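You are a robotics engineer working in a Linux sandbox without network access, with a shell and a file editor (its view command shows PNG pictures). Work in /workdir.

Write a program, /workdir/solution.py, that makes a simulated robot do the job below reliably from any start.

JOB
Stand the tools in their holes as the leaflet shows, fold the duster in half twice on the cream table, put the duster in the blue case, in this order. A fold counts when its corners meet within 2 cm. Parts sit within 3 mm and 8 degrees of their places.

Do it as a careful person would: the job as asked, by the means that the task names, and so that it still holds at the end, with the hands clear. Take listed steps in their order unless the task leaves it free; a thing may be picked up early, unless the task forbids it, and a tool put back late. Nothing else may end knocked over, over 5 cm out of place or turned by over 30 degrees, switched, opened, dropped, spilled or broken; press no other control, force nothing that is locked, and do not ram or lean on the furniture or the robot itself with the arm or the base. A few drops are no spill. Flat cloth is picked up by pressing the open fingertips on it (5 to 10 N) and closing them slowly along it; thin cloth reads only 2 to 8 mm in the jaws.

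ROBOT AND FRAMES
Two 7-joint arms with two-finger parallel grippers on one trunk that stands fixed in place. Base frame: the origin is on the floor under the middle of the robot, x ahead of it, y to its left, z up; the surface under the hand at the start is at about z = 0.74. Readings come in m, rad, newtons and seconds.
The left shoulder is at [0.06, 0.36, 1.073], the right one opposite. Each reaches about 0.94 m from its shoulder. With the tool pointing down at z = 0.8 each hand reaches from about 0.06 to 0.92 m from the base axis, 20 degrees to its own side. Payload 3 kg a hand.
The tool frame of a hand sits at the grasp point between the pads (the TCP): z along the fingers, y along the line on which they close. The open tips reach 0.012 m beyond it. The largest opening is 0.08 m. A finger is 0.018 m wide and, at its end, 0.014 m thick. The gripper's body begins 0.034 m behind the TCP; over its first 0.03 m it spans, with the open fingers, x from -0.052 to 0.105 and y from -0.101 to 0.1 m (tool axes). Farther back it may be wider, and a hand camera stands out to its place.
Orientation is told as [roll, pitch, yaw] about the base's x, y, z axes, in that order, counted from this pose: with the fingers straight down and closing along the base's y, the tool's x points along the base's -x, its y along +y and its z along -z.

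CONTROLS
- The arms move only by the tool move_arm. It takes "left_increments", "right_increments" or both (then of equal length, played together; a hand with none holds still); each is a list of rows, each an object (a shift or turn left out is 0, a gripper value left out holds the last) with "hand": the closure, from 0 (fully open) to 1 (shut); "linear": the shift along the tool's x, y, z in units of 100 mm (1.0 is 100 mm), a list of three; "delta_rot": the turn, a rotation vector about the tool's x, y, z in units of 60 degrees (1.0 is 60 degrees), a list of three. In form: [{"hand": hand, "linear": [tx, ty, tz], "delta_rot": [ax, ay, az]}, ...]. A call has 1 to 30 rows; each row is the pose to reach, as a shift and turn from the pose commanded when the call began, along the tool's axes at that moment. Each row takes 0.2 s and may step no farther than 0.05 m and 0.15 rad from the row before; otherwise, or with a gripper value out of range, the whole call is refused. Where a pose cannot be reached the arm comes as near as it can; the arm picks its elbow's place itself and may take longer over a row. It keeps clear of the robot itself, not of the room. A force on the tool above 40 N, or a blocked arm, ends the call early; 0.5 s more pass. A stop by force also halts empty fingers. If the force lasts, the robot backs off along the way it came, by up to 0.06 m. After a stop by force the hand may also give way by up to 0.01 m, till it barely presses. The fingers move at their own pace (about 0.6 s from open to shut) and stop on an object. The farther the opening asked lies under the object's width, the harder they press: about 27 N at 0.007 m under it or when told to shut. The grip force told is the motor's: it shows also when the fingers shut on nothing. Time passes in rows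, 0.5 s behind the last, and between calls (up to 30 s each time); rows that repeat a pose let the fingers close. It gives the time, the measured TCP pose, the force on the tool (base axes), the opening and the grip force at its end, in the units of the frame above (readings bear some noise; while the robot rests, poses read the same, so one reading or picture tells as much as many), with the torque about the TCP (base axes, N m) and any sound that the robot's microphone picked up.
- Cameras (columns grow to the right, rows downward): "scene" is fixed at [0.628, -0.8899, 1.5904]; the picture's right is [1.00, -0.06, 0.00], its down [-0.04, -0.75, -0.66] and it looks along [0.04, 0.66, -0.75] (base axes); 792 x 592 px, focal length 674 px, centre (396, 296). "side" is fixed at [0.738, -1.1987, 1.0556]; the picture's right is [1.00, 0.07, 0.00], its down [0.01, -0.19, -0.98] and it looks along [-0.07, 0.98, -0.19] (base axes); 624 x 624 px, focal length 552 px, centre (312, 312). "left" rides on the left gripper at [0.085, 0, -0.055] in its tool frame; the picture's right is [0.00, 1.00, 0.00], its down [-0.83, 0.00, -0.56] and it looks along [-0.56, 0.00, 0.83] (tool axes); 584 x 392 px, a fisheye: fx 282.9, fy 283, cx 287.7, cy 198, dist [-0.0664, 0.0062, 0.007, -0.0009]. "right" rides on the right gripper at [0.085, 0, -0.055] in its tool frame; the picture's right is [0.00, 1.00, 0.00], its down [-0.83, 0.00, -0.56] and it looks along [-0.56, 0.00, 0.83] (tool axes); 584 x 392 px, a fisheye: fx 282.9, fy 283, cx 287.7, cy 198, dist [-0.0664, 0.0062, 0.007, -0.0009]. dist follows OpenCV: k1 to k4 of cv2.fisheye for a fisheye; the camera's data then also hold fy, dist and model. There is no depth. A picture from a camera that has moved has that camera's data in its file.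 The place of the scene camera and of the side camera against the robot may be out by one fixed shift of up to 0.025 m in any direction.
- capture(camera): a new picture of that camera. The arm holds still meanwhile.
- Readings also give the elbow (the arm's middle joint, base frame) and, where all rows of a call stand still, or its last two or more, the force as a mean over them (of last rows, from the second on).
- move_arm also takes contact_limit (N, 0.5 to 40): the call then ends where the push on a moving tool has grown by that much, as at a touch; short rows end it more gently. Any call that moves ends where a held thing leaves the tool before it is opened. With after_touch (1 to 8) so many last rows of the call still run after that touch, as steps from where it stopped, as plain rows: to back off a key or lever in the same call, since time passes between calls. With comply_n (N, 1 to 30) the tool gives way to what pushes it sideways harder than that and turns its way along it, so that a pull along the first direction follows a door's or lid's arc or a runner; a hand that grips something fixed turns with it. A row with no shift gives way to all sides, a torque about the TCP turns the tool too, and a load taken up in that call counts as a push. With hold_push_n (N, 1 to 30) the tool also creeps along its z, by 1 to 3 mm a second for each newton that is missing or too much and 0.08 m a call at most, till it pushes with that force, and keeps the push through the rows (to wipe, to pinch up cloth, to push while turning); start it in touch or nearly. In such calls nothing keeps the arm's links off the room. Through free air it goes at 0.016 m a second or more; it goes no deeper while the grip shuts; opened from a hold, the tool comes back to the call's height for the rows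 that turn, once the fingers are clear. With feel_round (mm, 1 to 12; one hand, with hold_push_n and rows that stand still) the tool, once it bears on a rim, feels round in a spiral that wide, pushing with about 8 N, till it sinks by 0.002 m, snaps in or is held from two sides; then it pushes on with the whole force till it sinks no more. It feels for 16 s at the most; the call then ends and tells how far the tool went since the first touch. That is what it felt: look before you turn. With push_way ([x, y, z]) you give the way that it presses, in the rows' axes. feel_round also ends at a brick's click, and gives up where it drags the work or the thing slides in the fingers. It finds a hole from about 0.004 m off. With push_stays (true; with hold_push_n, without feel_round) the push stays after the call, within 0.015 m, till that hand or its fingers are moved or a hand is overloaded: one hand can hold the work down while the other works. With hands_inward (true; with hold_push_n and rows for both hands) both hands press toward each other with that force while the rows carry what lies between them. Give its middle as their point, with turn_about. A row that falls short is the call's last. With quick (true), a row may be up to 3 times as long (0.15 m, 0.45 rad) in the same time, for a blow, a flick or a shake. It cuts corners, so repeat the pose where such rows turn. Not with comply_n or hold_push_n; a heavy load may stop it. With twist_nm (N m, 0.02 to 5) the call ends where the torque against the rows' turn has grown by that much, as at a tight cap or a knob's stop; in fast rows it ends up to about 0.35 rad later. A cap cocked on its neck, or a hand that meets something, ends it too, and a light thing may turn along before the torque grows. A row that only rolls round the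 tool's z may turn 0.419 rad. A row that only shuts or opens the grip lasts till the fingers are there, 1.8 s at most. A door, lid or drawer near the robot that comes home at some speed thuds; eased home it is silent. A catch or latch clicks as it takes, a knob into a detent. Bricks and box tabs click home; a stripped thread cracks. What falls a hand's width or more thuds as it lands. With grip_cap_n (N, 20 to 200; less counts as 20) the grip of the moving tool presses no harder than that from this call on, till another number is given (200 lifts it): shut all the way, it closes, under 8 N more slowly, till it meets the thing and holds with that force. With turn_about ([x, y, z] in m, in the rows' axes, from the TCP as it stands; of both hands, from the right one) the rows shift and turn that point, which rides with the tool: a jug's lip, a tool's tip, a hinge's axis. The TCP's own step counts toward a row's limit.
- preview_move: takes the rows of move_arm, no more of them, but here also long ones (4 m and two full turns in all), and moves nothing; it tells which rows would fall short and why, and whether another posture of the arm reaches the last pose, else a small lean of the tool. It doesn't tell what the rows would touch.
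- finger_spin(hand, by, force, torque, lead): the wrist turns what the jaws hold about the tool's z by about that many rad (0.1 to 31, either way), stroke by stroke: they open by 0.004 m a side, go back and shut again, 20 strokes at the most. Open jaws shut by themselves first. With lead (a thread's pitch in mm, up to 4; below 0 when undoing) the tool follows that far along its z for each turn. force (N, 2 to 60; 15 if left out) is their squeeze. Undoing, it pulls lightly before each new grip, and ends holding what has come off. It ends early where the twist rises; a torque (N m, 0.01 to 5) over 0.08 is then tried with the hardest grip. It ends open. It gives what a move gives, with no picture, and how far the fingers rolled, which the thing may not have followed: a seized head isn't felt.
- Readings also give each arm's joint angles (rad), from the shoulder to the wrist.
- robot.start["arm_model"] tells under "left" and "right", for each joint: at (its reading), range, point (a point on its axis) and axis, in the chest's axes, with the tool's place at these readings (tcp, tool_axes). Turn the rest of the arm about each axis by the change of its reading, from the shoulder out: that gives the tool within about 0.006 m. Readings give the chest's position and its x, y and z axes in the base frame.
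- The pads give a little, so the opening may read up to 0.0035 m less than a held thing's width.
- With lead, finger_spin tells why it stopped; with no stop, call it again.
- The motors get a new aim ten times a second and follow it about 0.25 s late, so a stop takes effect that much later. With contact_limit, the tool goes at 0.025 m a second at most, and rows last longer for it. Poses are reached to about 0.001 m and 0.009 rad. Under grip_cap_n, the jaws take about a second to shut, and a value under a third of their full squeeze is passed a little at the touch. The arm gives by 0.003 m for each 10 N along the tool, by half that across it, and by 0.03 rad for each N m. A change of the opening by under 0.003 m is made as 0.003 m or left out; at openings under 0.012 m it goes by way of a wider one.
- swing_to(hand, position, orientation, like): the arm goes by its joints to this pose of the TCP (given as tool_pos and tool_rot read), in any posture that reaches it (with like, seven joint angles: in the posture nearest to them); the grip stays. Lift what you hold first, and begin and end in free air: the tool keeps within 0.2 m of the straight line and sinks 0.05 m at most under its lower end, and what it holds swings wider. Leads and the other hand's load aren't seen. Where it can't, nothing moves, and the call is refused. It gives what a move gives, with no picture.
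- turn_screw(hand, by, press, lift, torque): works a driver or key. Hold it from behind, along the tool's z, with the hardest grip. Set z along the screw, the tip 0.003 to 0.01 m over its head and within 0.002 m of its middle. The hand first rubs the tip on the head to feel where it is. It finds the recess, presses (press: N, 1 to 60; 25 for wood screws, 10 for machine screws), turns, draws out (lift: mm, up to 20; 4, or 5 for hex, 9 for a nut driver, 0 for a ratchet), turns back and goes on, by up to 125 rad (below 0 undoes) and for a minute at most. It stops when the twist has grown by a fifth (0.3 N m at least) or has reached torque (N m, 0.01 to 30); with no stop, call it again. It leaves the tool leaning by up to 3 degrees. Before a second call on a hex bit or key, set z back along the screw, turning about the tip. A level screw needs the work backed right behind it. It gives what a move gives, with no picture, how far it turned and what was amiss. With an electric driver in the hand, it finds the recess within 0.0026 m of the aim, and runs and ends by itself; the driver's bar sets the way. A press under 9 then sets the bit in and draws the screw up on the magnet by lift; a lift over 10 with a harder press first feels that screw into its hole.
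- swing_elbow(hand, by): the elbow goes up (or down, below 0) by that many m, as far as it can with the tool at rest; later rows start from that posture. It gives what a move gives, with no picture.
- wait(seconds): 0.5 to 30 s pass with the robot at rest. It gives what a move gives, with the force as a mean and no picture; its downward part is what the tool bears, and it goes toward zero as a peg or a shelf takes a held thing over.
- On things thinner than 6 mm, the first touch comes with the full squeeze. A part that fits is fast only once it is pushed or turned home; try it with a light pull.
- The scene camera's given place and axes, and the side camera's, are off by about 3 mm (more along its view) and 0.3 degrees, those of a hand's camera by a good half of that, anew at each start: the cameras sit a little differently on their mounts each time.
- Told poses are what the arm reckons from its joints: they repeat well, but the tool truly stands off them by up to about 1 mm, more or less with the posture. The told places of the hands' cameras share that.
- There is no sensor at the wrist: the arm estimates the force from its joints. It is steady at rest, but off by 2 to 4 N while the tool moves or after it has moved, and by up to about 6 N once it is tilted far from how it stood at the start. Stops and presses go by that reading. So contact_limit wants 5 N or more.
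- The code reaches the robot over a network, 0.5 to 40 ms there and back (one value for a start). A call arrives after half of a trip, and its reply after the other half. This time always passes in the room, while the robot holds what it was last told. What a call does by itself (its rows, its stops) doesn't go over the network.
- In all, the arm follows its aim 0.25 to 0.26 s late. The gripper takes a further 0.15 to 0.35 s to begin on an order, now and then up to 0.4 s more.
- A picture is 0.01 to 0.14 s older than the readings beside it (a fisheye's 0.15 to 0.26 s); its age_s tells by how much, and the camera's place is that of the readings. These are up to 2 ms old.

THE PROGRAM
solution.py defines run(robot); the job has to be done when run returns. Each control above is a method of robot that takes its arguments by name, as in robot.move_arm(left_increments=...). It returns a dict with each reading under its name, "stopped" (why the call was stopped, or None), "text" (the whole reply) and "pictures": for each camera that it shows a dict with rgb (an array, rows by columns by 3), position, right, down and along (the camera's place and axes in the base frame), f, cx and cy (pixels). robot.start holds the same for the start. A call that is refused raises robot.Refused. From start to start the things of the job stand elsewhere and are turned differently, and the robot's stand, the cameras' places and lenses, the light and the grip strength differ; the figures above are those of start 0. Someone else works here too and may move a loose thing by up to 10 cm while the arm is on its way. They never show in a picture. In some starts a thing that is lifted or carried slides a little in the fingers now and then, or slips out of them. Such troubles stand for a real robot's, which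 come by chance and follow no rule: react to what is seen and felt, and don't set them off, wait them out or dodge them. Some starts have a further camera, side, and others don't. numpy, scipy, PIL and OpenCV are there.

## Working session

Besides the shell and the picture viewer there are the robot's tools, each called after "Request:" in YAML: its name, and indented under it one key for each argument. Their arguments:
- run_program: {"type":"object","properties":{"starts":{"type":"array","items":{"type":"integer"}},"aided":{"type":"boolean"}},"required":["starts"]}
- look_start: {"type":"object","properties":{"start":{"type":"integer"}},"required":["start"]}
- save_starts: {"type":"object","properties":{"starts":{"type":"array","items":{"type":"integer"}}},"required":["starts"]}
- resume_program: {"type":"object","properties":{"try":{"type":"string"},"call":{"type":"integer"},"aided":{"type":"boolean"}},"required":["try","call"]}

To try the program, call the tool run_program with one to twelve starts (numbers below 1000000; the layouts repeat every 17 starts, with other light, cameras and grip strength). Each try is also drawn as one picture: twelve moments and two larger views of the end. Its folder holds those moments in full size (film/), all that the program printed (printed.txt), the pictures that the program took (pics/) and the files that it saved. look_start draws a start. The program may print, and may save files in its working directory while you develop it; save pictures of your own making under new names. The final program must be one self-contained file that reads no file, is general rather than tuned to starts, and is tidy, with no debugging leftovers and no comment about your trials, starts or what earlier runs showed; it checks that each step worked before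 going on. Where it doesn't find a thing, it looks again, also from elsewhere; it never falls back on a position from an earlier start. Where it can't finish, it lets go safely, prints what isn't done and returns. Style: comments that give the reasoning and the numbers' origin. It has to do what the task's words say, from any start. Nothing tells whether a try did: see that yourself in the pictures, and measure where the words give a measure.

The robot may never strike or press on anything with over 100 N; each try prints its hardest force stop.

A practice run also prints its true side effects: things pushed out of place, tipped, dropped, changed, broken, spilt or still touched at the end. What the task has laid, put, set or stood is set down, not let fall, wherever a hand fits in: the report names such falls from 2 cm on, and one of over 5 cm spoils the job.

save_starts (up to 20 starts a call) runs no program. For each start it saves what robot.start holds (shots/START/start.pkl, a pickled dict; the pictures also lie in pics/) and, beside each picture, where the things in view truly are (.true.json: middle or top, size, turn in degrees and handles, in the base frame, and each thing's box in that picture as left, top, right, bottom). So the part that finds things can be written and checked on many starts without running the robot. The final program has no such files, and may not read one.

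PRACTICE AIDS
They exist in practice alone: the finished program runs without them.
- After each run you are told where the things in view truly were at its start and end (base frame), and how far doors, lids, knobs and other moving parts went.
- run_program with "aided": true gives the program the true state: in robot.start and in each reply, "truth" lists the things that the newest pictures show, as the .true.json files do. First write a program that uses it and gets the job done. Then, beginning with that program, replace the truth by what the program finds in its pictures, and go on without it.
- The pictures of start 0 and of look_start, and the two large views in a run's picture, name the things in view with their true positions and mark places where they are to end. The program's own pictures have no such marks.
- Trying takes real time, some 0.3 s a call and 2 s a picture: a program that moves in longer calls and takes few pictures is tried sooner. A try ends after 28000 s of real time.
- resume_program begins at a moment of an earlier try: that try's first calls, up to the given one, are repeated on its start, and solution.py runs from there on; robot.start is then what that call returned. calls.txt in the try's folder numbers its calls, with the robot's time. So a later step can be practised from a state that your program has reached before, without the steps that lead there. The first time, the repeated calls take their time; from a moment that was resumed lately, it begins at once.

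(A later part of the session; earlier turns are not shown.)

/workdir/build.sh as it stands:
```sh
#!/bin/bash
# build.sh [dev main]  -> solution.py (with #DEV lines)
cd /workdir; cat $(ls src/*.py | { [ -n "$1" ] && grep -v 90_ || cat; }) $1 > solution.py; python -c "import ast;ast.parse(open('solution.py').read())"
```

```bash
cd /workdir; cat src/10_motion.py src/20_view.py
```

```text
import pickle  #DEV
import cv2
import numpy as np
from scipy import ndimage, optimize
from scipy.spatial.transform import Rotation

_log = open('log.txt', 'w')  #DEV
np.set_printoptions(precision=4, suppress=True, linewidth=200)  #DEV
def log(*a): _log.write(' '.join(str(x) for x in a) + '\n'); _log.flush()  #DEV

# ----------------------------------------------------------------------------
# Geometry. Lengths are in m, angles in degrees, points in the base frame.
# ----------------------------------------------------------------------------

UP = np.array([0.0, 0.0, 1.0])
TABLE_Z = 0.74                                  # from the task
TOOL_DOWN = np.diag([-1.0, 1.0, -1.0])          # the tool's axes at [0, 0, 0]
SHOULDER = {'left': np.array([0.06, 0.36, 1.073]),
            'right': np.array([0.06, -0.36, 1.073])}
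HAND_CAMERA = np.array([0.085, 0.0, -0.055])    # in the tool frame
MAX_OPENING = 0.08
TIP = 0.012                                     # fingertips beyond the TCP


class Setback(Exception):
    """A step did not work; the caller looks again and repeats it."""


def unit(v):
    v = np.asarray(v, float)
    return v / max(np.linalg.norm(v), 1e-12)


def at(p, z):
    """The point over or under p at height z."""
    return np.array([p[0], p[1], z])


def level(v):
    return at(v, 0.0)


def span(a, b):
    """Distance seen from above."""
    return float(np.hypot(a[0] - b[0], a[1] - b[1]))


def heading(angle):
    return np.array([np.cos(np.radians(angle)), np.sin(np.radians(angle)), 0.0])


def azimuth(v):
    return float(np.degrees(np.arctan2(v[1], v[0])))


def wrap(angle, about=0.0, period=360.0):
    return (angle - about + period / 2) % period - period / 2 + about


def turn(axis, angle):
    return Rotation.from_rotvec(np.asarray(axis, float) * np.radians(angle)).as_matrix()


def angle_between(A, B):
    return float(np.degrees(Rotation.from_matrix(A.T @ B).magnitude()))


def pose(yaw, lean=0.0, towards=None):
    """Fingers down with the camera looking towards yaw, then leant so that the
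    fingers point towards that azimuth (by default the way the camera looks)."""
    axis = np.cross(heading(yaw if towards is None else towards), UP)
    return turn(axis, lean) @ turn(UP, yaw) @ TOOL_DOWN


def split(R):
    """The inverse of pose: the lean as a rotation vector in degrees, and the yaw."""
    axis = np.cross(-UP, R[:, 2])
    lean = np.degrees(np.arctan2(np.linalg.norm(axis), -R[2, 2]))
    upright = turn(unit(axis), -lean) @ R
    return unit(axis) * lean, azimuth(-upright[:, 0])


# ----------------------------------------------------------------------------
# Moving the arms
# ----------------------------------------------------------------------------

class Arm:
    """One arm. Moves are planned from the measured pose, so that what a stop or
    a push has left between the commanded and the true pose does not add up."""

    def __init__(self, robot, side):
        self.robot, self.side, self.shoulder = robot, side, SHOULDER[side]
        self.other = None

    def read(self, reply):
        side = self.side
        self.p = np.array(reply[side + '_tool_pos'])
        self.R = Rotation.from_euler('xyz', reply[side + '_tool_rot']).as_matrix() @ TOOL_DOWN
        self.width = reply[side + '_width']
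        self.force = np.array(reply[side + '_ft_force'])
        self.joints = np.array(reply[side + '_joint angles'])
        self.stopped = reply['stopped']
        self.text = reply['text']
        self.time = reply['time']  #DEV

    def note(self, reply):
        self.read(reply)
        self.other.read(reply)

    def bearing(self, p):
        return azimuth(np.asarray(p) - self.shoulder)

    def wrist_turn(self, yaw, p):
        """The yaw against the arm's own direction. By arm_model the last joint
        allows -119 to 209 degrees of it; the angle is wrapped in the gap."""
        return wrap(yaw - self.bearing(p), 45.0)

    def yaw_free(self, yaw, p):
        return -100.0 <= self.wrist_turn(yaw, p) <= 190.0

    def reaches(self, p, R):
        """By arm_model the wrist lies 0.207 m behind the TCP and 0.088 m beside
        it, and at most 0.719 m from the shoulder; 0.015 m stay in reserve."""
        d = np.asarray(p) - 0.207 * R[:, 2] - self.shoulder
        along = d @ R[:, 2]
        return np.hypot(along, np.linalg.norm(d - along * R[:, 2]) - 0.088) < 0.704

    def leant(self, p, R):
        """R, leant away from the shoulder as little as it takes to reach p."""
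        axis = np.cross(heading(self.bearing(p)), UP)
        for lean in range(0, 61, 2):
            if self.reaches(p, turn(axis, lean) @ R):
                break
        return turn(axis, lean) @ R

    def leg(self, start, goal, step, count=1):
        """Rows (place, axes, opening) from one pose to the next. Lean and yaw are
        blended apart, so the wrist never turns through the gap in its range."""
        (p0, R0), (p1, R1, opening) = start[:2], goal
        p1 = p0 if p1 is None else np.asarray(p1, float)
        R1 = R0 if R1 is None else R1
        (lean0, yaw0), (lean1, yaw1) = split(R0), split(R1)
        spin = wrap(yaw1 - yaw0)
        if abs(spin) > 20:
            spin = (self.wrist_turn(yaw1, p1) - self.wrist_turn(yaw0, p0)
                    + wrap(self.bearing(p1) - self.bearing(p0)))
        # A row may turn by 8.6 degrees and shift by 0.05 m at most.
        count = max(count, int(np.ceil(np.linalg.norm(p1 - p0) / step)),
                    int(np.ceil((abs(spin) + np.linalg.norm(lean1 - lean0)) / 8.0)))
        rows = []
        for s in np.arange(1, count + 1) / count:
            lean = Rotation.from_rotvec(lean0 + s * (lean1 - lean0), degrees=True).as_matrix()
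            rows.append((p0 + s * (p1 - p0), lean @ pose(yaw0 + s * spin), opening))
        return rows

    def plan(self, goals, step):
        rows = [(self.p, self.R)]
        for goal in goals:
            rows += self.leg(rows[-1], goal[:3], step, goal[3])
        return rows[1:]

    def increments(self, rows, start):
        p0, R0 = start[:2]
        out = []
        for p, R, opening in rows:
            row = {'linear': (R0.T @ (p - p0) / 0.1).tolist(),
                   'delta_rot': (Rotation.from_matrix(R0.T @ R).as_rotvec(degrees=True) / 60).tolist()}
            if opening is not None:
                row['hand'] = float(np.clip(1 - opening / MAX_OPENING, 0, 1))
            out.append(row)
        return out

    def go(self, *goals, step=0.045, **options):
        """Through the goals in turn (see to); a Setback unless the last is reached."""
        if not play({self: self.plan(goals, step)}, **options):
            raise Setback(f'the {self.side} arm did not get where it should')

    def attempt(self, *goals, step=0.045, **options):
        """The same for moves that may end at a touch: True if they ran through."""
        return play({self: self.plan(goals, step)}, **options)

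    def swing(self, p, R, like):
        """By the joints, into the posture nearest to like."""
        angles = Rotation.from_matrix(R @ TOOL_DOWN).as_euler('xyz')
        try:
            self.note(self.robot.swing_to(hand=self.side, position=[float(x) for x in p],
                                          orientation=[float(x) for x in angles],
                                          like=[float(x) for x in like]))
        except self.robot.Refused as refusal:
            raise Setback(f'the {self.side} arm cannot swing: {refusal}')
        log(f'[{self.time:.0f}] swing', self.side, self.p, self.joints, self.stopped)  #DEV

    def picture(self):
        """A hand camera's picture is up to 0.26 s old, so the arm settles first."""
        self.note(self.robot.wait(seconds=0.5))
        reply = self.robot.capture(camera=self.side)
        dev_note(self, reply)  #DEV
        return reply['pictures'][self.side]


def to(p=None, R=None, opening=None, rows=1):
    """A goal: place, axes and opening (None keeps each), in at least so many rows."""
    return p, R, opening, rows


def play(plans, **options):
    """Sends rows of one or both arms, 30 to a call. True if all were reached."""
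    arms = list(plans)
    count = len(plans[arms[0]])
    starts = {arm: (arm.p, arm.R) for arm in arms}
    for first in range(0, count, 30):
        parts = {arm: plans[arm][first:first + 30] for arm in arms}
        rows = {arm.side + '_increments': arm.increments(parts[arm], starts[arm]) for arm in arms}
        try:
            arms[0].note(arms[0].robot.move_arm(**rows, **options))
        except arms[0].robot.Refused as refusal:
            raise Setback(f'a move was refused: {refusal}')
        starts = {arm: parts[arm][-1] for arm in arms}
        for arm in arms:
            off = np.linalg.norm(arm.p - starts[arm][0])
            short = off > 0.012 or angle_between(arm.R, starts[arm][1]) > 6
            if (short and not options) or (arm.stopped and 'contact_limit' not in options): log(f'[{arm.time:.0f}] !', arm.side, 'p', arm.p, 'off', arm.p - starts[arm][0], 'ang %.1f' % angle_between(arm.R, starts[arm][1]), 'q', arm.joints, 'F', arm.force, arm.text[:260] if not arm.stopped else arm.stopped[:160])  #DEV
            if arm.stopped or (short and 'hold_push_n' not in options):
                return False
    return True


def together(goals, step=0.045, **options):
    """Both arms through their goals, leg by leg in step. True if all were reached."""
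    plans = {arm: [(arm.p, arm.R)] for arm in goals}
    for legs in zip(*goals.values()):
        legs = dict(zip(goals, legs))
        count = max(len(arm.leg(plans[arm][-1], g[:3], step, g[3])) for arm, g in legs.items())
        for arm, g in legs.items():
            plans[arm] += arm.leg(plans[arm][-1], g[:3], step, count)
    return play({arm: rows[1:] for arm, rows in plans.items()}, **options)


TRUTH = {}  #DEV
def dev_note(arm, reply):  #DEV
    T = {t['name']: t for t in reply.get('truth', [])}; TRUTH.update(T)  #DEV
    dev_note.n = getattr(dev_note, 'n', 0) + 1  #DEV
    pickle.dump((reply['pictures'][arm.side], T, arm.p, arm.R), open('p%03d.pkl' % dev_note.n, 'wb'))  #DEV


# ----------------------------------------------------------------------------
# Pictures
# ----------------------------------------------------------------------------

# Colours as measured in hand-camera pictures: ln(red/green) and ln(blue/green)
# against the table's, which cancels cast and shading, and ln(brightness) against
# the table's. Each is (lowest, highest, softness of these bounds).
ANY = (-9, 9, 1)
COLOURS = {
    'table': ((-0.03, 0.04, 0.02), (-0.07, 0.06, 0.03), (-0.7, 9, 0.1)),
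    'yellow': ((0.06, 0.32, 0.04), (-3, -0.56, 0.07), ANY),
    'brass': ((0.07, 0.27, 0.04), (-0.85, -0.44, 0.06), (-1.1, 9, 0.2)),
    'wood': ((0.19, 0.32, 0.03), (-0.6, -0.33, 0.05), ANY),
    'block': ((0.11, 0.2, 0.02), (-0.36, -0.2, 0.04), (-0.9, 9, 0.2)),
    'steel': ((-0.03, 0.16, 0.04), (-0.3, 0.03, 0.06), (-1.0, 9, 0.2)),
    'dark': ((-0.06, 0.08, 0.04), (-0.08, 0.16, 0.06), (-2.2, -1.1, 0.15)),
    'red': ((0.7, 9, 0.15), (-0.6, 0.5, 0.1), ANY),
    'green': ((-9, -0.55, 0.12), (-1.2, -0.25, 0.1), ANY),
    'blue': ((-1.2, -0.2, 0.04), (0.33, 9, 0.05), ANY),
    'foam': ((-0.13, 0.02, 0.03), (0.08, 0.26, 0.04), (-9, -0.6, 0.12)),
}


class View:
    """A picture of a hand's camera (a fisheye), with the camera's place."""

    def __init__(self, picture, opening=MAX_OPENING, mount=np.zeros(6), tint=None):
        self.picture = picture
        self.rgb = picture['rgb'].astype(np.float32)
        self.correct(mount)
        self.clear = self._clear_of_hand(opening)
        smooth = cv2.GaussianBlur(self.rgb, (0, 0), 0.7) + 4    # the 4 tames grain in the dark
        self.ln = np.log(smooth)
        ratio, brightness = self.ln[..., [0, 2]] - self.ln[..., [1]], smooth.mean(-1)
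        clear = self.clear > 0
        if tint is None:    # in a view from high up most of what is bright is the table
            tint = np.median(ratio[clear & (brightness > 0.7 * np.percentile(brightness[clear], 95))], 0)
        self.tint, ratio = tint, ratio - tint
        # The exposure changes from picture to picture; the table is the yardstick.
        table = clear & (abs(ratio[..., 0]) < 0.04) & (abs(ratio[..., 1]) < 0.08)
        white = np.percentile(brightness[table], 80) if table.sum() > 1500 else 0
        white = max(white, np.percentile(brightness[clear], 80))
        self.features = ratio[..., 0], ratio[..., 1], np.log(brightness / white)
        self._maps = {}

    def _clear_of_hand(self, opening):
        """1 where neither the fingers, the palm nor the lens's black rim show."""
        rows, columns = self.rgb.shape[:2]
        ray = self.ray(np.dstack(np.meshgrid(np.arange(columns), np.arange(rows)))) @ self.axes
        tilt = np.radians(34)   # the camera looks this far from the tool's z towards the fingers
        inward = ray[..., 1] * np.cos(tilt) + ray[..., 2] * np.sin(tilt)
        ahead = ray[..., 2] * np.cos(tilt) - ray[..., 1] * np.sin(tilt)
        hidden = ray[..., 2] < np.cos(np.radians(60))
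        for face in (0.011, 0.0, -0.011):
            length = (HAND_CAMERA[0] - face) / np.maximum(inward, 1e-6)
            out, z = abs(length * ray[..., 0]) - opening / 2, HAND_CAMERA[2] + length * ahead
            hidden |= (z < TIP + 0.003) & (out > -0.004) & (out < 0.02 + 0.7 * (TIP - z))
        return (~hidden & (z > -0.023)).astype(np.float32)

    def colour(self, name):
        """Per pixel, from 0 to 1, how well it fits one of COLOURS."""
        if name not in self._maps:
            beyond = sum((np.maximum(np.maximum(low - f, f - high), 0) / soft) ** 2
                         for f, (low, high, soft) in zip(self.features, COLOURS[name]))
            self._maps[name] = (np.exp(-beyond / 2) * self.clear).astype(np.float32)
        return self._maps[name]

    def correct(self, mount):
        """Applies the mount's error: a shift (m) and a turn (rad) in the camera's axes."""
        axes = np.array([self.picture[k] for k in ('right', 'down', 'along')], float).T
        self.position = np.asarray(self.picture['position'], float) + axes @ mount[:3]
        self.axes = axes @ Rotation.from_rotvec(mount[3:]).as_matrix()

    def _bend(self, angle):
        k, a2 = self.picture['dist'], angle * angle
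        return angle * (1 + a2 * (k[0] + a2 * (k[1] + a2 * (k[2] + a2 * k[3]))))

    def pixel(self, points):
        c = self.picture
        d = (np.asarray(points, float) - self.position) @ self.axes
        r = np.hypot(d[..., 0], d[..., 1]) + 1e-12
        scale = self._bend(np.minimum(np.arctan2(r, d[..., 2]), 1.4)) / r
        return np.stack([c['cx'] + c['f'] * scale * d[..., 0],
                         c['cy'] + c['fy'] * scale * d[..., 1]], -1)

    def ray(self, pixels):
        c = self.picture
        xy = (np.asarray(pixels, float) - [c['cx'], c['cy']]) / [c['f'], c['fy']]
        r = np.linalg.norm(xy, axis=-1, keepdims=True) + 1e-12
        table = np.linspace(0, 1.4, 200)
        angle = np.interp(r, self._bend(table), table)
        return np.concatenate([xy / r * np.sin(angle), np.cos(angle)], -1) @ self.axes.T

    def on_plane(self, pixels, z):
        ray = self.ray(pixels)
        return self.position + ray * ((z - self.position[2]) / ray[..., 2])[..., None]

    def sample(self, image, pixels):
        """Bilinear values of an image of the picture's size, 0 outside it."""
        flat = np.asarray(pixels, np.float32).reshape(-1, 2)
        rows = np.resize(flat, (-(-len(flat) // 1024), 1024, 2))    # remap limits a side's length
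        values = cv2.remap(image, rows, None, cv2.INTER_LINEAR)
        return values.reshape(-1, *image.shape[2:])[:len(flat)].reshape(
            np.shape(pixels)[:-1] + image.shape[2:])

    def read(self, image, points):
        return self.sample(image, self.pixel(points))
```

```bash
cd /workdir; cat src/25_table.py src/30_things.py
```

```text
# ----------------------------------------------------------------------------
# The table
# ----------------------------------------------------------------------------

class Table:
    """A frame at the table's corner nearest the robot, where both arms reach:
    u runs along the front edge (on the right arm's side), v along the near end."""

    def __init__(self, corner, yaw):
        self.corner, self.yaw = level(corner), yaw
        self.U, self.V = heading(yaw), heading(yaw + 90)

    def point(self, u, v, z=TABLE_Z):
        u, v = np.asarray(u, float)[..., None], np.asarray(v, float)[..., None]
        return self.corner + u * self.U + v * self.V + z * UP

    def uv(self, p):
        return (np.asarray(p, float)[..., :2] - self.corner[:2]) @ np.array([self.U[:2], self.V[:2]]).T

    def grid(self, u_range, v_range, step, z=TABLE_Z):
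        return self.point(*np.meshgrid(np.arange(*u_range, step), np.arange(*v_range, step), indexing='ij'), z)


def largest_patch(mask):
    labels, count = ndimage.label(mask)
    return labels == 1 + np.argmax(np.bincount(labels.ravel())[1:]) if count else np.zeros_like(mask, bool)


def find_table(view):
    """The two edges that meet nearest the robot, roughly; None if they do not show."""
    places = Table([0, 0], 0).grid((0, 1.2), (-0.9, 0.6), 0.005)
    # The floor has much the same hue, but at most 0.7 of the brightness.
    top = (view.read(view.colour('table'), places) > 0.8) & (view.read(view.features[2], places) > -0.3)
    top = ndimage.binary_opening(top)
    if top.sum() < 3000:
        return None
    bins, best = np.arange(-1.5, 1.5, 0.004), (0.0, None)
    for yaw in np.arange(-89.0, 0.0):
        # With the true yaw, the count of the top's points jumps at each of the edges.
        counts = [np.histogram(c, bins)[0].astype(float) for c in Table([0, 0], yaw).uv(places[top]).T]
        rises = [ndimage.gaussian_filter1d(c, 1.5, order=1) * (np.cumsum(c) < 0.08 * c.sum()) for c in counts]
        score = rises[0].max() * rises[1].max()
        if score > best[0]:
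            best = score, Table(Table([0, 0], yaw).point(*(bins[r.argmax()] + 0.002 for r in rises)), yaw)
    return best[1]


def fit_table(views, table):
    """The same edges to a millimetre, where the top's colour ends; None if they do not show."""
    across, along = np.arange(-0.02, 0.02, 0.0005), np.arange(0.03, 0.5, 0.005)
    edges = [], []
    for view in views:
        shade = view.features[2] + 3 * np.minimum(view.features[0], 0)  # the floor is darker and greener
        for k, edge in enumerate(edges):
            places = table.point(*np.meshgrid(across, along)[::1 - 2 * k])
            rise = ndimage.gaussian_filter1d(view.read(shade, places), 2, axis=1, order=1)
            peak = rise.argmax(1)
            inner = places[np.arange(len(peak)), np.minimum(peak + 10, len(across) - 1)]
            good = (view.read(view.colour('table'), inner) > 0.5) & (view.read(view.clear, places).min(1) > 0.9)
            edge.extend(places[np.arange(len(peak)), peak][good & (rise.max(1) > 0.015)])
    if min(len(edge) for edge in edges) < 12:
        return None

    def misfit(x):
        return np.concatenate([Table(x, x[2]).uv(edge)[:, k] for k, edge in enumerate(edges)]) * 1000

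    x = optimize.least_squares(misfit, [*table.corner[:2], table.yaw], loss='cauchy', x_scale=[0.001, 0.001, 0.3]).x
    return Table(x, x[2]) if np.median(abs(misfit(x))) < 2 else None


# ----------------------------------------------------------------------------
# The case and the tools
# ----------------------------------------------------------------------------

# The case, measured in pictures: x runs along its foam strip from the widest
# hole to the narrowest, y from the plain end wall towards the strip.
CASE_HALF = (0.096, 0.120)
RIM_Z, FLOOR_Z = TABLE_Z + 0.026, TABLE_Z + 0.004
STRIP_FROM = 0.069
INSIDE_Y = -0.023                               # middle of the free floor
HOLE_Y = 0.093
HOLE_X = np.array([-0.0757, -0.0386, -0.0054, 0.0247, 0.0518, 0.0778])
HOLE_RADIUS = np.array([0.0124, 0.0104, 0.0082, 0.0068, 0.0054, 0.0038])


class Case:
    def __init__(self, x, y, yaw):
        self.centre, self.yaw = np.array([x, y, 0.0]), yaw

    def point(self, x, y, z=RIM_Z):
        x, y = np.asarray(x, float)[..., None], np.asarray(y, float)[..., None]
        return self.centre + x * heading(self.yaw) + y * heading(self.yaw + 90) + z * UP

    def holes(self):
        return self.point(HOLE_X, HOLE_Y)


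def find_case(view, places, yaws):
    """The case among the places (a grid, rows by columns by 3) and yaws, and its score
    from 0 to 1: blue rim and floor, a dark strip, and nothing of these round it."""
    x, y = (m.ravel() for m in np.meshgrid(np.arange(-0.108, 0.109, 0.008), np.arange(-0.132, 0.133, 0.008)))
    outside = (abs(x) > CASE_HALF[0]) | (abs(y) > CASE_HALF[1])
    strip = ~outside & (y > STRIP_FROM)
    floor = ~outside & ~strip
    blue, foam, duster = (view.read(view.colour(c), at(places[0, 0], RIM_Z) + places - places[0, 0])
                          for c in ('blue', 'foam', 'yellow'))
    steps = np.array([places[1, 0] - places[0, 0], places[0, 1] - places[0, 0]])[:, :2]
    half = int(0.175 / np.linalg.norm(steps[0])) + 1
    best = (-9.0, None)
    for yaw in yaws:
        cells = np.round(Case(0, 0, yaw).point(x, y)[:, :2] @ np.linalg.inv(steps)).astype(int) + half
        score = 0
        for image, part, weight in ((blue + 0.7 * duster, floor, 0.5), (foam, strip, 0.5), (blue + foam, outside, -0.5)):
            kernel = np.zeros((2 * half + 1,) * 2, np.float32)
            np.add.at(kernel, tuple(cells[part].T), weight / part.sum())
            score = score + cv2.filter2D(image, -1, kernel, borderType=cv2.BORDER_CONSTANT)
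        k = np.unravel_index(score.argmax(), score.shape)
        if score[k] > best[0]:
            best = float(score[k]), Case(*places[k][:2], yaw)
    return best[::-1]


def fit_case(view, case):
    """The case's place to a millimetre, by its outer edge in a view from over its middle."""
    along = np.linspace(-0.85, 0.85, 30)
    sides = [(along * CASE_HALF[0], s * CASE_HALF[1] + 0 * along, 0, s) for s in (-1, 1)]
    sides += [(s * CASE_HALF[0] + 0 * along, along * CASE_HALF[1], s, 0) for s in (-1, 1)]
    part = np.maximum(view.colour('blue'), view.colour('foam'))
    blueness = cv2.GaussianBlur(np.clip(view.features[1] - view.features[0], 0, 0.5), (0, 0), 0.7)

    def contrast(x, image, width):
        c = Case(*x)
        return np.array([np.mean(view.read(image, c.point(px - width * nx, py - width * ny))
                                 - view.read(image, c.point(px + width * nx, py + width * ny)))
                         for px, py, nx, ny in sides])

    x = np.array([*case.centre[:2], case.yaw])
    for image, widths in ((part, (0.003, 0.008, 0.016)), (blueness, (0.001, 0.002))):
        start = x + np.vstack([np.zeros(3), np.diag([widths[1], widths[1], 300 * widths[1]])])
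        x = optimize.minimize(lambda x: -sum(contrast(x, image, w).sum() for w in widths), x, method='Nelder-Mead',
                              options={'initial_simplex': start, 'xatol': 0.0002, 'fatol': 0.001}).x
    return Case(*x), float(np.sort(contrast(x, part, 0.004))[1:].mean())


def ring(count):
    a = np.arange(count) * 2 * np.pi / count
    return np.stack([np.cos(a), np.sin(a), 0 * a], -1)


def square_grid(half, step):
    steps = np.arange(-round(half / step), round(half / step) + 1) * step
    return np.stack(np.meshgrid(steps, steps, [0.0]), -1).reshape(-1, 3)


def find_holes(view, case, which, reach=0.008):
    """Middles of the empty holes that show within reach of their places on case.
    They are searched for as a row, so that none is taken for its neighbour."""
    shade = cv2.GaussianBlur(np.log(view.rgb.mean(-1) + 6), (0, 0), 0.6)
    outward, shifts = ring(32), square_grid(reach, 0.0007)

    def darkness(middles, radius):
        rim = middles[..., None, :]
        step = (view.read(shade, rim + outward * (radius + 0.001))
                - view.read(shade, rim + outward * (radius - 0.001)))
        return np.clip(step, -0.25, 0.25).mean(-1)      # a hole is 0.3 to 1 darker in ln

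    middle, best = case.holes()[which].mean(0), (-1.0, None)
    for twist in (0, -1.5, 1.5, -3, 3):
        holes = middle + (case.holes() - middle) @ turn(UP, twist).T
        score = sum(darkness(holes[k] + shifts, HOLE_RADIUS[k]) for k in which)
        if score.max() > best[0]:
            best = score.max(), holes + shifts[score.argmax()]
    found = {}
    for k in which:
        near = best[1][k] + square_grid(0.0015, 0.0003)
        score = darkness(near, HOLE_RADIUS[k])
        if score.max() < 0.17:
            continue
        # The steepest rise along each spoke lies on the rim; a circle is fitted to these.
        spoke = HOLE_RADIUS[k] + np.arange(-0.002, 0.002, 0.0001)
        guess = near[score > score.max() - 0.01].mean(0)
        profile = view.read(shade, guess + outward[:, None] * spoke[:, None])
        rim = spoke[ndimage.gaussian_filter1d(profile, 3, axis=1, order=1).argmax(1)]
        fit = optimize.least_squares(lambda c: (outward[:, :2] @ c[:2] + c[2] - rim) * 1000,
                                     [0, 0, HOLE_RADIUS[k]], loss='cauchy', f_scale=0.2).x
        found[k] = guess + level(fit)
    return found


def calibrate(sightings, case):
    """The hand camera's mounting error and the case's place, from the holes as
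    seen with the hand turned different ways: sightings are (view, holes found)."""
    seen = [(view, list(holes), view.pixel(list(holes.values()))) for view, holes in sightings]

    def misfit(x):
        holes, out = Case(*x[6:]).holes(), [x[:3] / 0.002, x[3:6] / 0.003]  # spreads from the task
        for view, which, pixels in seen:
            view.correct(x[:6])
            out.append((view.pixel(holes[which]) - pixels).ravel() / 0.4)
        return np.concatenate(out)

    x = optimize.least_squares(misfit, [0] * 6 + [*case.centre[:2], case.yaw],
                               x_scale=[0.001] * 8 + [0.3], loss='soft_l1').x
    log('mount', np.round(x[:3] * 1000, 1), np.round(np.degrees(x[3:6]), 2), 'rms %.2f' % np.std(misfit(x)[6:] * .4), [len(s[1]) for s in seen])  #DEV
    return x[:6], Case(*x[6:])


class Tool:
    """A turned part. bands: (colour, height, radius, height, radius) in mm from the foot."""

    def __init__(self, name, hole, grip, bands):
        self.name, self.hole, self.grip = name, hole, grip / 1000
        self.height = bands[-1][3] / 1000
        self.z = np.arange(0.00025, self.height, 0.0005)
        band = np.searchsorted([b[3] / 1000 for b in bands], self.z)
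        self.r = np.array([np.interp(z * 1000, bands[k][1::2], bands[k][2::2]) / 1000
                           for z, k in zip(self.z, band)])
        self.colour = np.array([bands[k][0] for k in band])
        self.held_width = 2 * self.r[abs(self.z - self.grip + 0.003) < 0.009].max()


# In the leaflet's order, which fills the holes from the widest to the narrowest.
# grip is the TCP's height over the foot (mm) at which the pads lie on straight sides.
TOOLS = [
    Tool('oiler', 0, 45, [('yellow', 0, 11.5, 44, 11.5), ('yellow', 44, 11.5, 49.5, 5.5),
                                ('red', 49.5, 5.5, 57, 5.5), ('red', 57, 5.5, 76, 1)]),
    Tool('drill chuck', 1, 39, [('steel', 0, 9.4, 41.5, 9.4), ('dark', 41.5, 9.3, 52, 3)]),
    Tool('brass arbor', 2, 39, [('brass', 0, 7.5, 41, 7.5), ('brass', 41, 3.5, 54, 3.5)]),
    Tool('chip brush', 3, 56, [('wood', 0, 6, 52, 6), ('steel', 52, 6.2, 64, 6.2),
                                     ('dark', 64, 5.7, 82, 7.2)]),
    Tool('marking crayon', 4, 52, [('green', 0, 4.7, 60, 4.7), ('green', 60, 4.7, 70, 1.5)]),
    Tool('tommy bar', 5, 57, [('steel', 0, 3.2, 49, 3.2), ('red', 49, 5.5, 55, 7),
                                    ('red', 55, 7, 61, 7), ('red', 61, 7, 64, 4.5)]),
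]
BLOCK_Z, BLOCK_FLOOR_Z = TABLE_Z + 0.018, TABLE_Z + 0.006   # the wooden block: top, floor of its holes


def likeness(views, tool, feet, every=0.004, margin=0.004):
    """For each of the feet (n by 3), from 0 to 1, how well the views show the tool
    standing there: its bands' colours down its middle, and others beside it."""
    picks = np.searchsorted(tool.z, np.arange(tool.height - 0.002, 0.013, -every))[::-1]
    z, r, colours = tool.z[picks], tool.r[picks], tool.colour[picks]
    # A band shows only in a view so slanting that nothing above it overhangs it.
    overhang = np.array([np.max((tool.r[k:] - tool.r[k]) / (tool.z[k:] - tool.z[k] + 1e-4)) for k in picks])
    # Steel mirrors what is round it and wood looks like the block, so they count for little.
    weight = np.where(np.isin(colours, ('steel', 'wood')), 0.15, 1.0)
    total, seen = np.zeros(len(feet)), np.zeros(len(feet))
    for view in views:
        toward = (view.position - feet) * [1, 1, 0]
        distance = np.linalg.norm(toward, axis=1) + 1e-9
        toward /= distance[:, None]
        aside = np.cross(toward, UP)
        for k in range(len(picks)):
            axis, fits = feet + z[k] * UP, view.colour(colours[k])
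            front = view.pixel(axis + 0.8 * r[k] * toward)
            beside = [view.read(fits, axis + s * (tool.r.max() + margin) * aside) for s in (-1, 1)]
            w = weight[k] * view.sample(view.clear, front) * (
                distance > overhang[k] * (view.position[2] - axis[:, 2]))
            total += w * view.sample(fits, front) * (1 - 0.5 * (beside[0] + beside[1]) * weight[k])
            seen += w
    # A place that hardly shows in the views is not to score well on a few pixels.
    return total / np.maximum(seen, 0.6 * len(views) * weight.sum())


def outline_fit(views, tool, feet):
    """For each of the feet, how sharply the colour changes across the tool's two sides."""
    picks = np.arange(28, len(tool.z), 3)
    total = np.zeros(len(feet))
    for view in views:
        aside = np.cross(unit(level(view.position - feet.mean(0))), UP)
        axis = feet[:, None] + tool.z[picks, None] * UP
        for side in (-aside, aside):
            inner, outer = (view.pixel(axis + (tool.r[picks, None] + d) * side) for d in (-0.0008, 0.0008))
            change = np.linalg.norm(view.sample(view.ln, inner) - view.sample(view.ln, outer), axis=-1)
            total += (np.minimum(change, 0.8) * view.sample(view.clear, outer)).mean(1)
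    return total / (2 * len(views))


def pin_down(views, tool, near, reach=0.015, foot_z=None):
    """The tool's foot within reach of near, from close views of two sides; and its likeness."""
    def best(feet):
        alike = likeness(views, tool, feet, 0.002, 0.002)
        k = (outline_fit(views, tool, feet) + 0.5 * alike).argmax()
        return feet[k], alike[k]

    foot, _ = best(at(near, foot_z or TABLE_Z + 0.003) + square_grid(reach, 0.001))
    if foot_z is None:
        around = at(foot, BLOCK_Z) + (tool.r[0] + 0.005) * ring(24)
        in_block = sum(view.read(view.colour('block') - view.colour('table'), around).sum() for view in views) > 0
        foot_z = BLOCK_FLOOR_Z if in_block else TABLE_Z
    return best(at(foot, foot_z) + square_grid(0.003, 0.00025))


def find_tools(views, tools, places):
    """{tool: foot} for those of the tools that stand on one of the places (n by 3).
    The surest is placed first and keeps the others off its place."""
    feet = places * [1, 1, 0] + (TABLE_Z + 0.003) * UP
    scores = {tool: likeness(views, tool, feet) for tool in tools}
    found = {}
    while scores:
        tool = max(scores, key=lambda t: scores[t].max())
        score = scores.pop(tool)
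        log('  coarse', tool.name, feet[score.argmax()], '%.2f' % score.max(), 'next %.2f' % score[np.linalg.norm(feet - feet[score.argmax()], axis=1) > .02].max())  #DEV
        if score.max() < 0.4:
            break
        found[tool] = feet[score.argmax()]
        for other in scores.values():
            other[np.linalg.norm(feet - found[tool], axis=1) < 0.018] = 0
    return found
```

```bash
cd /workdir; cat src/40_bench.py src/50_tools.py dev/m1.py; cat dv.py pv.py tr.py
```

```text
# ----------------------------------------------------------------------------
# The workplace: both arms and what is known of the table and the case
# ----------------------------------------------------------------------------

TRAVEL_Z = 0.90     # with the TCP here, an empty hand clears the tallest tool (top at 0.83)


class Bench:
    def __init__(self, robot):
        self.robot = robot
        self.left, self.right = Arm(robot, 'left'), Arm(robot, 'right')
        self.left.other, self.right.other = self.right, self.left
        self.left.note(robot.start)
        self.mount = {'left': np.zeros(6), 'right': np.zeros(6)}
        self.tint = {'left': None, 'right': None}
        self.table = self.case = None

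    def view(self, arm):
        picture = arm.picture()
        view = View(picture, arm.width, self.mount[arm.side], self.tint[arm.side])
        self.tint[arm.side] = view.tint
        return view

    def travel(self, arm, p, R, opening=None, over=TRAVEL_Z):
        """Up, across and down, so that the hand passes over everything on the table."""
        z = max(over, min(arm.p[2], p[2]))
        goals = [to(at(arm.p, z))] if arm.p[2] < z - 0.01 else []
        goals += [to(at(p, z), R, opening)] if p[2] < z - 0.01 else []
        arm.go(*goals, to(p, R, opening))

    def look(self, camera, yaw, lean=-18.0):
        """A view with the right hand's camera at the given place. At a lean of -18 it
        looks nearly straight down, with the fingers out of the picture's middle."""
        arm, R = self.right, pose(yaw, lean)
        for _ in range(3):
            R = arm.leant(camera - R @ HAND_CAMERA, pose(yaw, lean))
        self.travel(arm, camera - R @ HAND_CAMERA, R, MAX_OPENING)
        return self.view(arm)

    def park_left(self):
        """In front of its own shoulder, out of the other arm's way and its pictures."""
        arm = self.left
        arm.go(to(at(arm.p, max(arm.p[2], 1.0))), to(arm.shoulder + [0.36, -0.06, 0.06], pose(-10)))

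    def survey(self):
        """Finds the table's corner from high over the space that both arms reach."""
        self.park_left()
        for camera in ([0.44, -0.22, 1.25], [0.50, -0.10, 1.20], [0.40, -0.34, 1.30]):
            self.tint['right'] = None
            view = self.look(np.array(camera), 45)
            rough = find_table(view)
            self.table = rough and fit_table([view], rough)
            if self.table:
                return view
        raise Setback('the table was not found')

    def find_case(self, view=None):
        """Looks for the case all over the table, then measures it from over its middle."""
        table = self.table
        for u, v in ((0.25, 0.10), (0.40, 0.05), (0.10, 0.05)):
            view = view or self.look(table.point(u, v, 1.2), table.yaw + 90)
            case, score = find_case(view, table.grid((-0.1, 0.8), (-0.1, 0.7), 0.004), np.arange(0, 360, 4))
            log('case', case.centre, case.yaw, score)  #DEV
            if score > 0.5 and self.measure_case(case):
                return
            view = None
        raise Setback('the blue case was not found')

    def measure_case(self, case):
        yaw = self.right.bearing(case.centre) + 20
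        case, contrast = fit_case(self.look(at(case.centre, 1.02), yaw), case)
        log('case fit', case.centre, '%.1f %.2f' % (case.yaw, contrast), TRUTH.get('blue case', {}).get('centre'), TRUTH.get('blue case', {}).get('yaw'))  #DEV
        if contrast > 0.55:
            self.case = case
        return contrast > 0.55

    def calibrate(self):
        """The holes leave 1 mm of play, less than the camera's mounting error; seen
        with the hand turned three ways they give that error."""
        arm, sightings = self.right, []
        middle = self.case.holes().mean(0)
        yaws = sorted((self.case.yaw + 90 * k for k in range(4)), key=lambda a: arm.wrist_turn(a, middle))
        for yaw in [a for a in yaws if arm.yaw_free(a, middle)][:3]:
            view = self.look(at(middle, 0.95), yaw)
            holes = find_holes(view, self.case, list(range(len(TOOLS))))
            if len(holes) >= 4:
                sightings.append((view, holes))
        if len(sightings) < 3:
            raise Setback('the holes of the case did not show')
        self.mount['right'], self.case = calibrate(sightings, self.case)


# ----------------------------------------------------------------------------
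# Step 1: the tools
# ----------------------------------------------------------------------------

HOLE_FLOOR_Z = TABLE_Z + 0.006
JAW_PLAY = 0.006        # between each pad and a tool while the fingers pass it


def hand_clearance(p, R, opening, standing):
    """The least gap between the hand at (p, R) and standing tools, given as (tool, foot).
    The palm is the box from the task; the fingers spread outwards towards it."""
    gap = 1.0
    for tool, foot in standing:
        radius = tool.r[::-6]
        x, y, z = ((foot + tool.z[::-6, None] * UP - p) @ R).T
        rim = radius * abs(R[2, 0])     # by so much a leaning palm comes nearer to a top's edge
        palm = np.max([-0.052 - x - radius, x - 0.105 - radius, abs(y) - 0.101 - radius, z + 0.034 - rim], axis=0)
        outer = opening / 2 + 0.015 + 0.7 * np.clip(-z, 0, None)
        fingers = np.max([abs(x) - 0.011 - radius, abs(y) - outer - radius, z - TIP], axis=0)
        gap = min(gap, palm.min(), fingers.min())
    return gap


def plan_grip(arm, tool, foot, others, seat, seated):
    """How to hold the tool so that the hand clears its neighbours both where it stands
    and at its hole: (TCP over the foot, lean, yaw there, yaw at the hole). The hand
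    leans only about the line on which it closes, which leaves the tool upright."""
    opening = 2 * (tool.r.max() + JAW_PLAY)

    def best_yaw(foot, rise, lean, around, bonus):
        p, best = foot + rise * UP, (-1.0, None)
        for yaw in np.arange(0, 360, 10):
            if arm.yaw_free(yaw, p) and arm.reaches(p, pose(yaw, lean)):
                # 5 mm are room enough; beyond that an easy wrist counts for more.
                worth = min(hand_clearance(p, pose(yaw, lean), opening, around), 0.005) + bonus(yaw)
                worth -= 3e-6 * abs(arm.wrist_turn(yaw, p) - 30)
                best = max(best, (worth, yaw), key=lambda b: b[0])
        return best

    def hole_in_sight(yaw):
        """The camera, behind the hand, should not have a seated tool before the hole."""
        return -0.002 * any(unit(level(seat - other)) @ heading(yaw) > 0.75 for _, other in seated)

    best = (-0.5, None)
    for higher in (0.0, 0.003, 0.006):
        rise = tool.grip + higher
        for lean in (0, 10, -10, 20, -20, 30):
            if tool.height - rise + 0.007 * np.tan(np.radians(abs(lean))) > 0.032 / np.cos(np.radians(lean)):
                continue    # its own top would meet the palm
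            pick, pick_yaw = best_yaw(foot, rise, lean, others, lambda yaw: 0)
            place, place_yaw = best_yaw(seat, rise, lean, seated + others, hole_in_sight)
            worth = min(pick, 0.005) + min(place, 0.005) + 2 * min(pick, place, 0.002) - 0.4 * higher - 5e-5 * abs(lean)
            if pick_yaw is not None and place_yaw is not None and worth > best[0]:
                best = worth, (rise, lean, pick_yaw, place_yaw)
                dev = pick, place  #DEV
    if best[1] is None:
        raise Setback(f'the {tool.name} is out of reach')
    log('grip', tool.name, best[1], 'room %.4f %.4f' % dev)  #DEV
    return best[1]


class ToolStep:
    def __init__(self, bench):
        self.bench, self.arm = bench, bench.right
        self.waiting = {}       # {tool: foot} of the tools that are not yet in their holes
        self.done = []

    def seat(self, tool):
        return at(self.bench.case.holes()[tool.hole], HOLE_FLOOR_Z)

    def search(self, shift=0.0):
        """Finds the tools that are still to be moved, in views from three sides."""
        bench, table = self.bench, self.bench.table
        views = [bench.look(table.point(u + shift, v + shift, z), table.yaw + yaw, lean) for u, v, z, yaw, lean in
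                 ((-0.02, 0.31, 1.02, 0, -10), (0.14, 0.22, 1.05, 90, -15), (0.30, 0.29, 1.04, 180, -10))]
        bench.table = fit_table(views, table) or table
        places = table.grid((0.003, 0.42), (0.003, 0.65), 0.003).reshape(-1, 3)
        for tool in self.done:
            places = places[np.linalg.norm(level(self.seat(tool)) - places * [1, 1, 0], axis=1) > 0.018]
        self.waiting = find_tools(views, [t for t in TOOLS if t not in self.done], places)

    def close_view(self, p, yaw):
        """From over p, 25 mm above the tallest tool, so that p shows between the fingers."""
        p = at(p, 0.865)
        self.bench.travel(self.arm, p, self.arm.leant(p, pose(yaw)), MAX_OPENING, over=0.865)
        return self.bench.view(self.arm)

    def pick(self, tool):
        """Takes the tool; returns the TCP's height over its foot and the pose for the hole."""
        arm, near = self.arm, self.waiting[tool]
        others = [item for item in self.waiting.items() if item[0] is not tool]
        seated = [(t, self.seat(t)) for t in self.done]
        yaw = plan_grip(arm, tool, near, others + seated, self.seat(tool), seated)[2]
        across = min((yaw - 90, yaw + 90), key=lambda a: abs(arm.wrist_turn(a, near) - 45))
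        views = [self.close_view(near, across), self.close_view(near, yaw)]
        foot, alike = pin_down(views, tool, near)
        each = min(likeness([view], tool, foot[None], 0.002, 0.002)[0] for view in views)
        log('pin', tool.name, foot, '%.2f %.2f' % (alike, each), TRUTH.get(tool.name, {}).get('centre'))  #DEV
        if alike < 0.6 or each < 0.3:
            raise Setback(f'the {tool.name} is no longer where it was')
        rise, lean, yaw, place_yaw = plan_grip(arm, tool, foot, others + seated, self.seat(tool), seated)
        p, R = foot + rise * UP, pose(yaw, lean)
        arm.go(to(at(p, 0.875), R, 2 * (tool.r.max() + JAW_PLAY), 2))
        arm.go(to(at(p, foot[2] + tool.height + TIP + 0.012), R, rows=2))
        if not arm.attempt(to(p, R), step=0.005, contact_limit=7):
            raise Setback(f'the hand met something over the {tool.name}')
        arm.attempt(to(p, R), to(opening=0.0), to())
        log('grasp', arm.width, arm.p - p, arm.force)  #DEV
        if abs(arm.width + 0.001 - tool.held_width) > 0.0035:
            raise Setback(f'the {tool.name} is not between the pads')
        rise = arm.p[2] - foot[2]
        del self.waiting[tool]
        arm.go(to(arm.p + 0.02 * UP, rows=3), to(at(arm.p, 0.84 + rise)), step=0.03)
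        return rise, pose(place_yaw, lean)

    def holding(self, tool):
        return self.arm.width > tool.held_width / 3

    def sight_hole(self, tool, rise, R):
        """Hovers over the tool's hole and measures it afresh: the case may have been moved."""
        bench, arm = self.bench, self.arm
        hole = bench.case.holes()[tool.hole]
        bench.travel(arm, at(hole, 0.805 + rise), R, over=0.84 + rise)
        empty = [t.hole for t in TOOLS if t not in self.done]
        holes = find_holes(bench.view(arm), bench.case, empty)
        log('holes', {k: np.round((h - bench.case.holes()[k])[:2] * 1000, 1) for k, h in holes.items()})  #DEV
        if tool.hole not in holes or len(holes) < min(len(empty), 3) - 1:
            return None
        bench.case.centre += level(holes[tool.hole] - hole)
        return holes[tool.hole]

    def insert(self, tool, hole, rise, R):
        """Lowers the held tool into the hole, feeling for it if it lands on the rim."""
        arm = self.arm
        seated_z = HOLE_FLOOR_Z + rise + 0.001
        arm.go(to(at(hole, RIM_Z + 0.012 + rise), R, rows=3))
        through = arm.attempt(to(at(hole, RIM_Z - 0.004 + rise), R, rows=8), to(at(hole, seated_z), R, rows=5), contact_limit=5)
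        log('down', through, 'foot %.4f' % (arm.p[2] - rise), arm.force, arm.width, (arm.p - hole)[:2])  #DEV
        if arm.p[2] > seated_z + 0.009 and self.holding(tool):
            arm.attempt(to(rows=10), hold_push_n=6, feel_round=4, push_way=(arm.R.T @ -UP).tolist())
            log('feel', 'foot %.4f' % (arm.p[2] - rise), arm.force, arm.width, (arm.p - hole)[:2], arm.stopped)  #DEV
        return arm.p[2] < seated_z + 0.009

    def let_go(self, tool):
        arm = self.arm
        arm.attempt(to(opening=2 * (tool.r.max() + JAW_PLAY)), to(), to())
        arm.go(to(arm.p + 0.03 * UP, rows=3), to(at(arm.p, 0.875)))

    def is_seated(self, tool, views):
        foot, alike = pin_down(views, tool, self.seat(tool), 0.006, HOLE_FLOOR_Z)
        log('seated?', tool.name, np.round((foot - self.seat(tool))[:2] * 1000, 1), '%.2f' % alike, TRUTH.get(tool.name))  #DEV
        return alike > 0.6 and span(foot, self.seat(tool)) < 0.004

    def move(self, tool):
        bench = self.bench
        rise, R = self.pick(tool)
        for _ in range(4):
            hole = self.sight_hole(tool, rise, R)
            if hole is not None and self.insert(tool, hole, rise, R):
                break
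        self.let_go(tool)
        yaw = min((bench.case.yaw + 90, bench.case.yaw - 90), key=lambda a: abs(self.arm.wrist_turn(a, self.arm.p) - 45))
        if not self.is_seated(tool, [self.close_view(self.seat(tool), yaw)]):
            raise Setback(f'the {tool.name} does not stand in its hole')
        self.done.append(tool)

    def run(self):
        self.search()
        for tool in TOOLS:
            for attempt in range(4):
                try:
                    if tool not in self.waiting:
                        raise Setback(f'the {tool.name} was not found')
                    self.move(tool)
                    break
                except Setback as setback:
                    log('SETBACK %.0f' % self.arm.time, setback)  #DEV
                    self.let_go(tool)
                    self.search(0.02 * (attempt % 2))

def run(robot):
    b=Bench(robot);v=b.survey();b.find_case(v);b.calibrate();ToolStep(b).run();log('END',b.right.time)
"""offline access to the sources"""
import os,glob,pickle,sys,numpy as np,cv2
os.chdir('/workdir');_src=''.join(open(f).read() for f in sorted(glob.glob('src/*.py'))).replace("open('log.txt', 'w')","sys.stdout")
exec(compile(_src,'SRC','exec'));open('/tmp/SRC.py','w').write(_src)
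from mont import mont
def load(f): return pickle.load(open(f,'rb'))
S22=(17,18,19,20,21,22,24,25,29,31)
def pics(s,run='022'): return [load(f) for f in sorted(glob.glob(f'runs/{run}_start{s}/p[0-9]*.pkl'))]
NAMES=('oiler','drill chuck','brass arbor','chip brush','marking crayon','tommy bar')
"""pv.py COLS SCALE files... -> v/a.png ; raw pictures of p*.pkl"""
import sys,pickle,cv2,os
from mont import mont
ims=[];lab=[]
for f in sys.argv[3:]:
    im=pickle.load(open(f,'rb'))[0];ims.append(im['rgb'][::-1,::-1,::-1].copy());lab.append(f.split('start')[1].replace('.pkl',''))
mont(ims,int(sys.argv[1]),float(sys.argv[2]),'v/a.png',lab)
import json,glob,pickle,numpy as np
def truth(s):
    T={}
    for f in sorted(glob.glob(f'shots/{s}/pics/000_*.true.json')):
        for t in json.load(open(f))['things']:
            T.setdefault(t['name'],t)
    return T
def start(s): return pickle.load(open(f'shots/{s}/start.pkl','rb'))
```

View /workdir/start0/pics/000_scene.png

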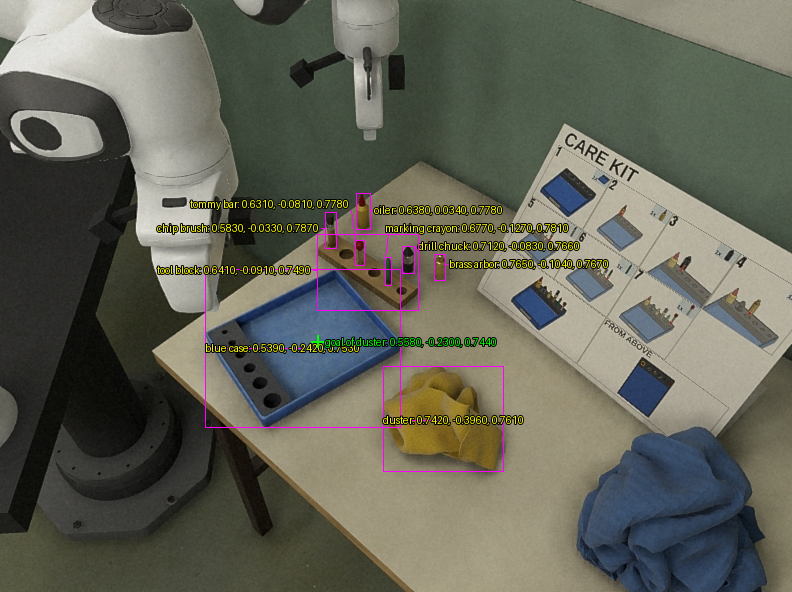

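```bash
cd /workdir; ./build.sh dev/m1.py
```

```text
(no output)
```

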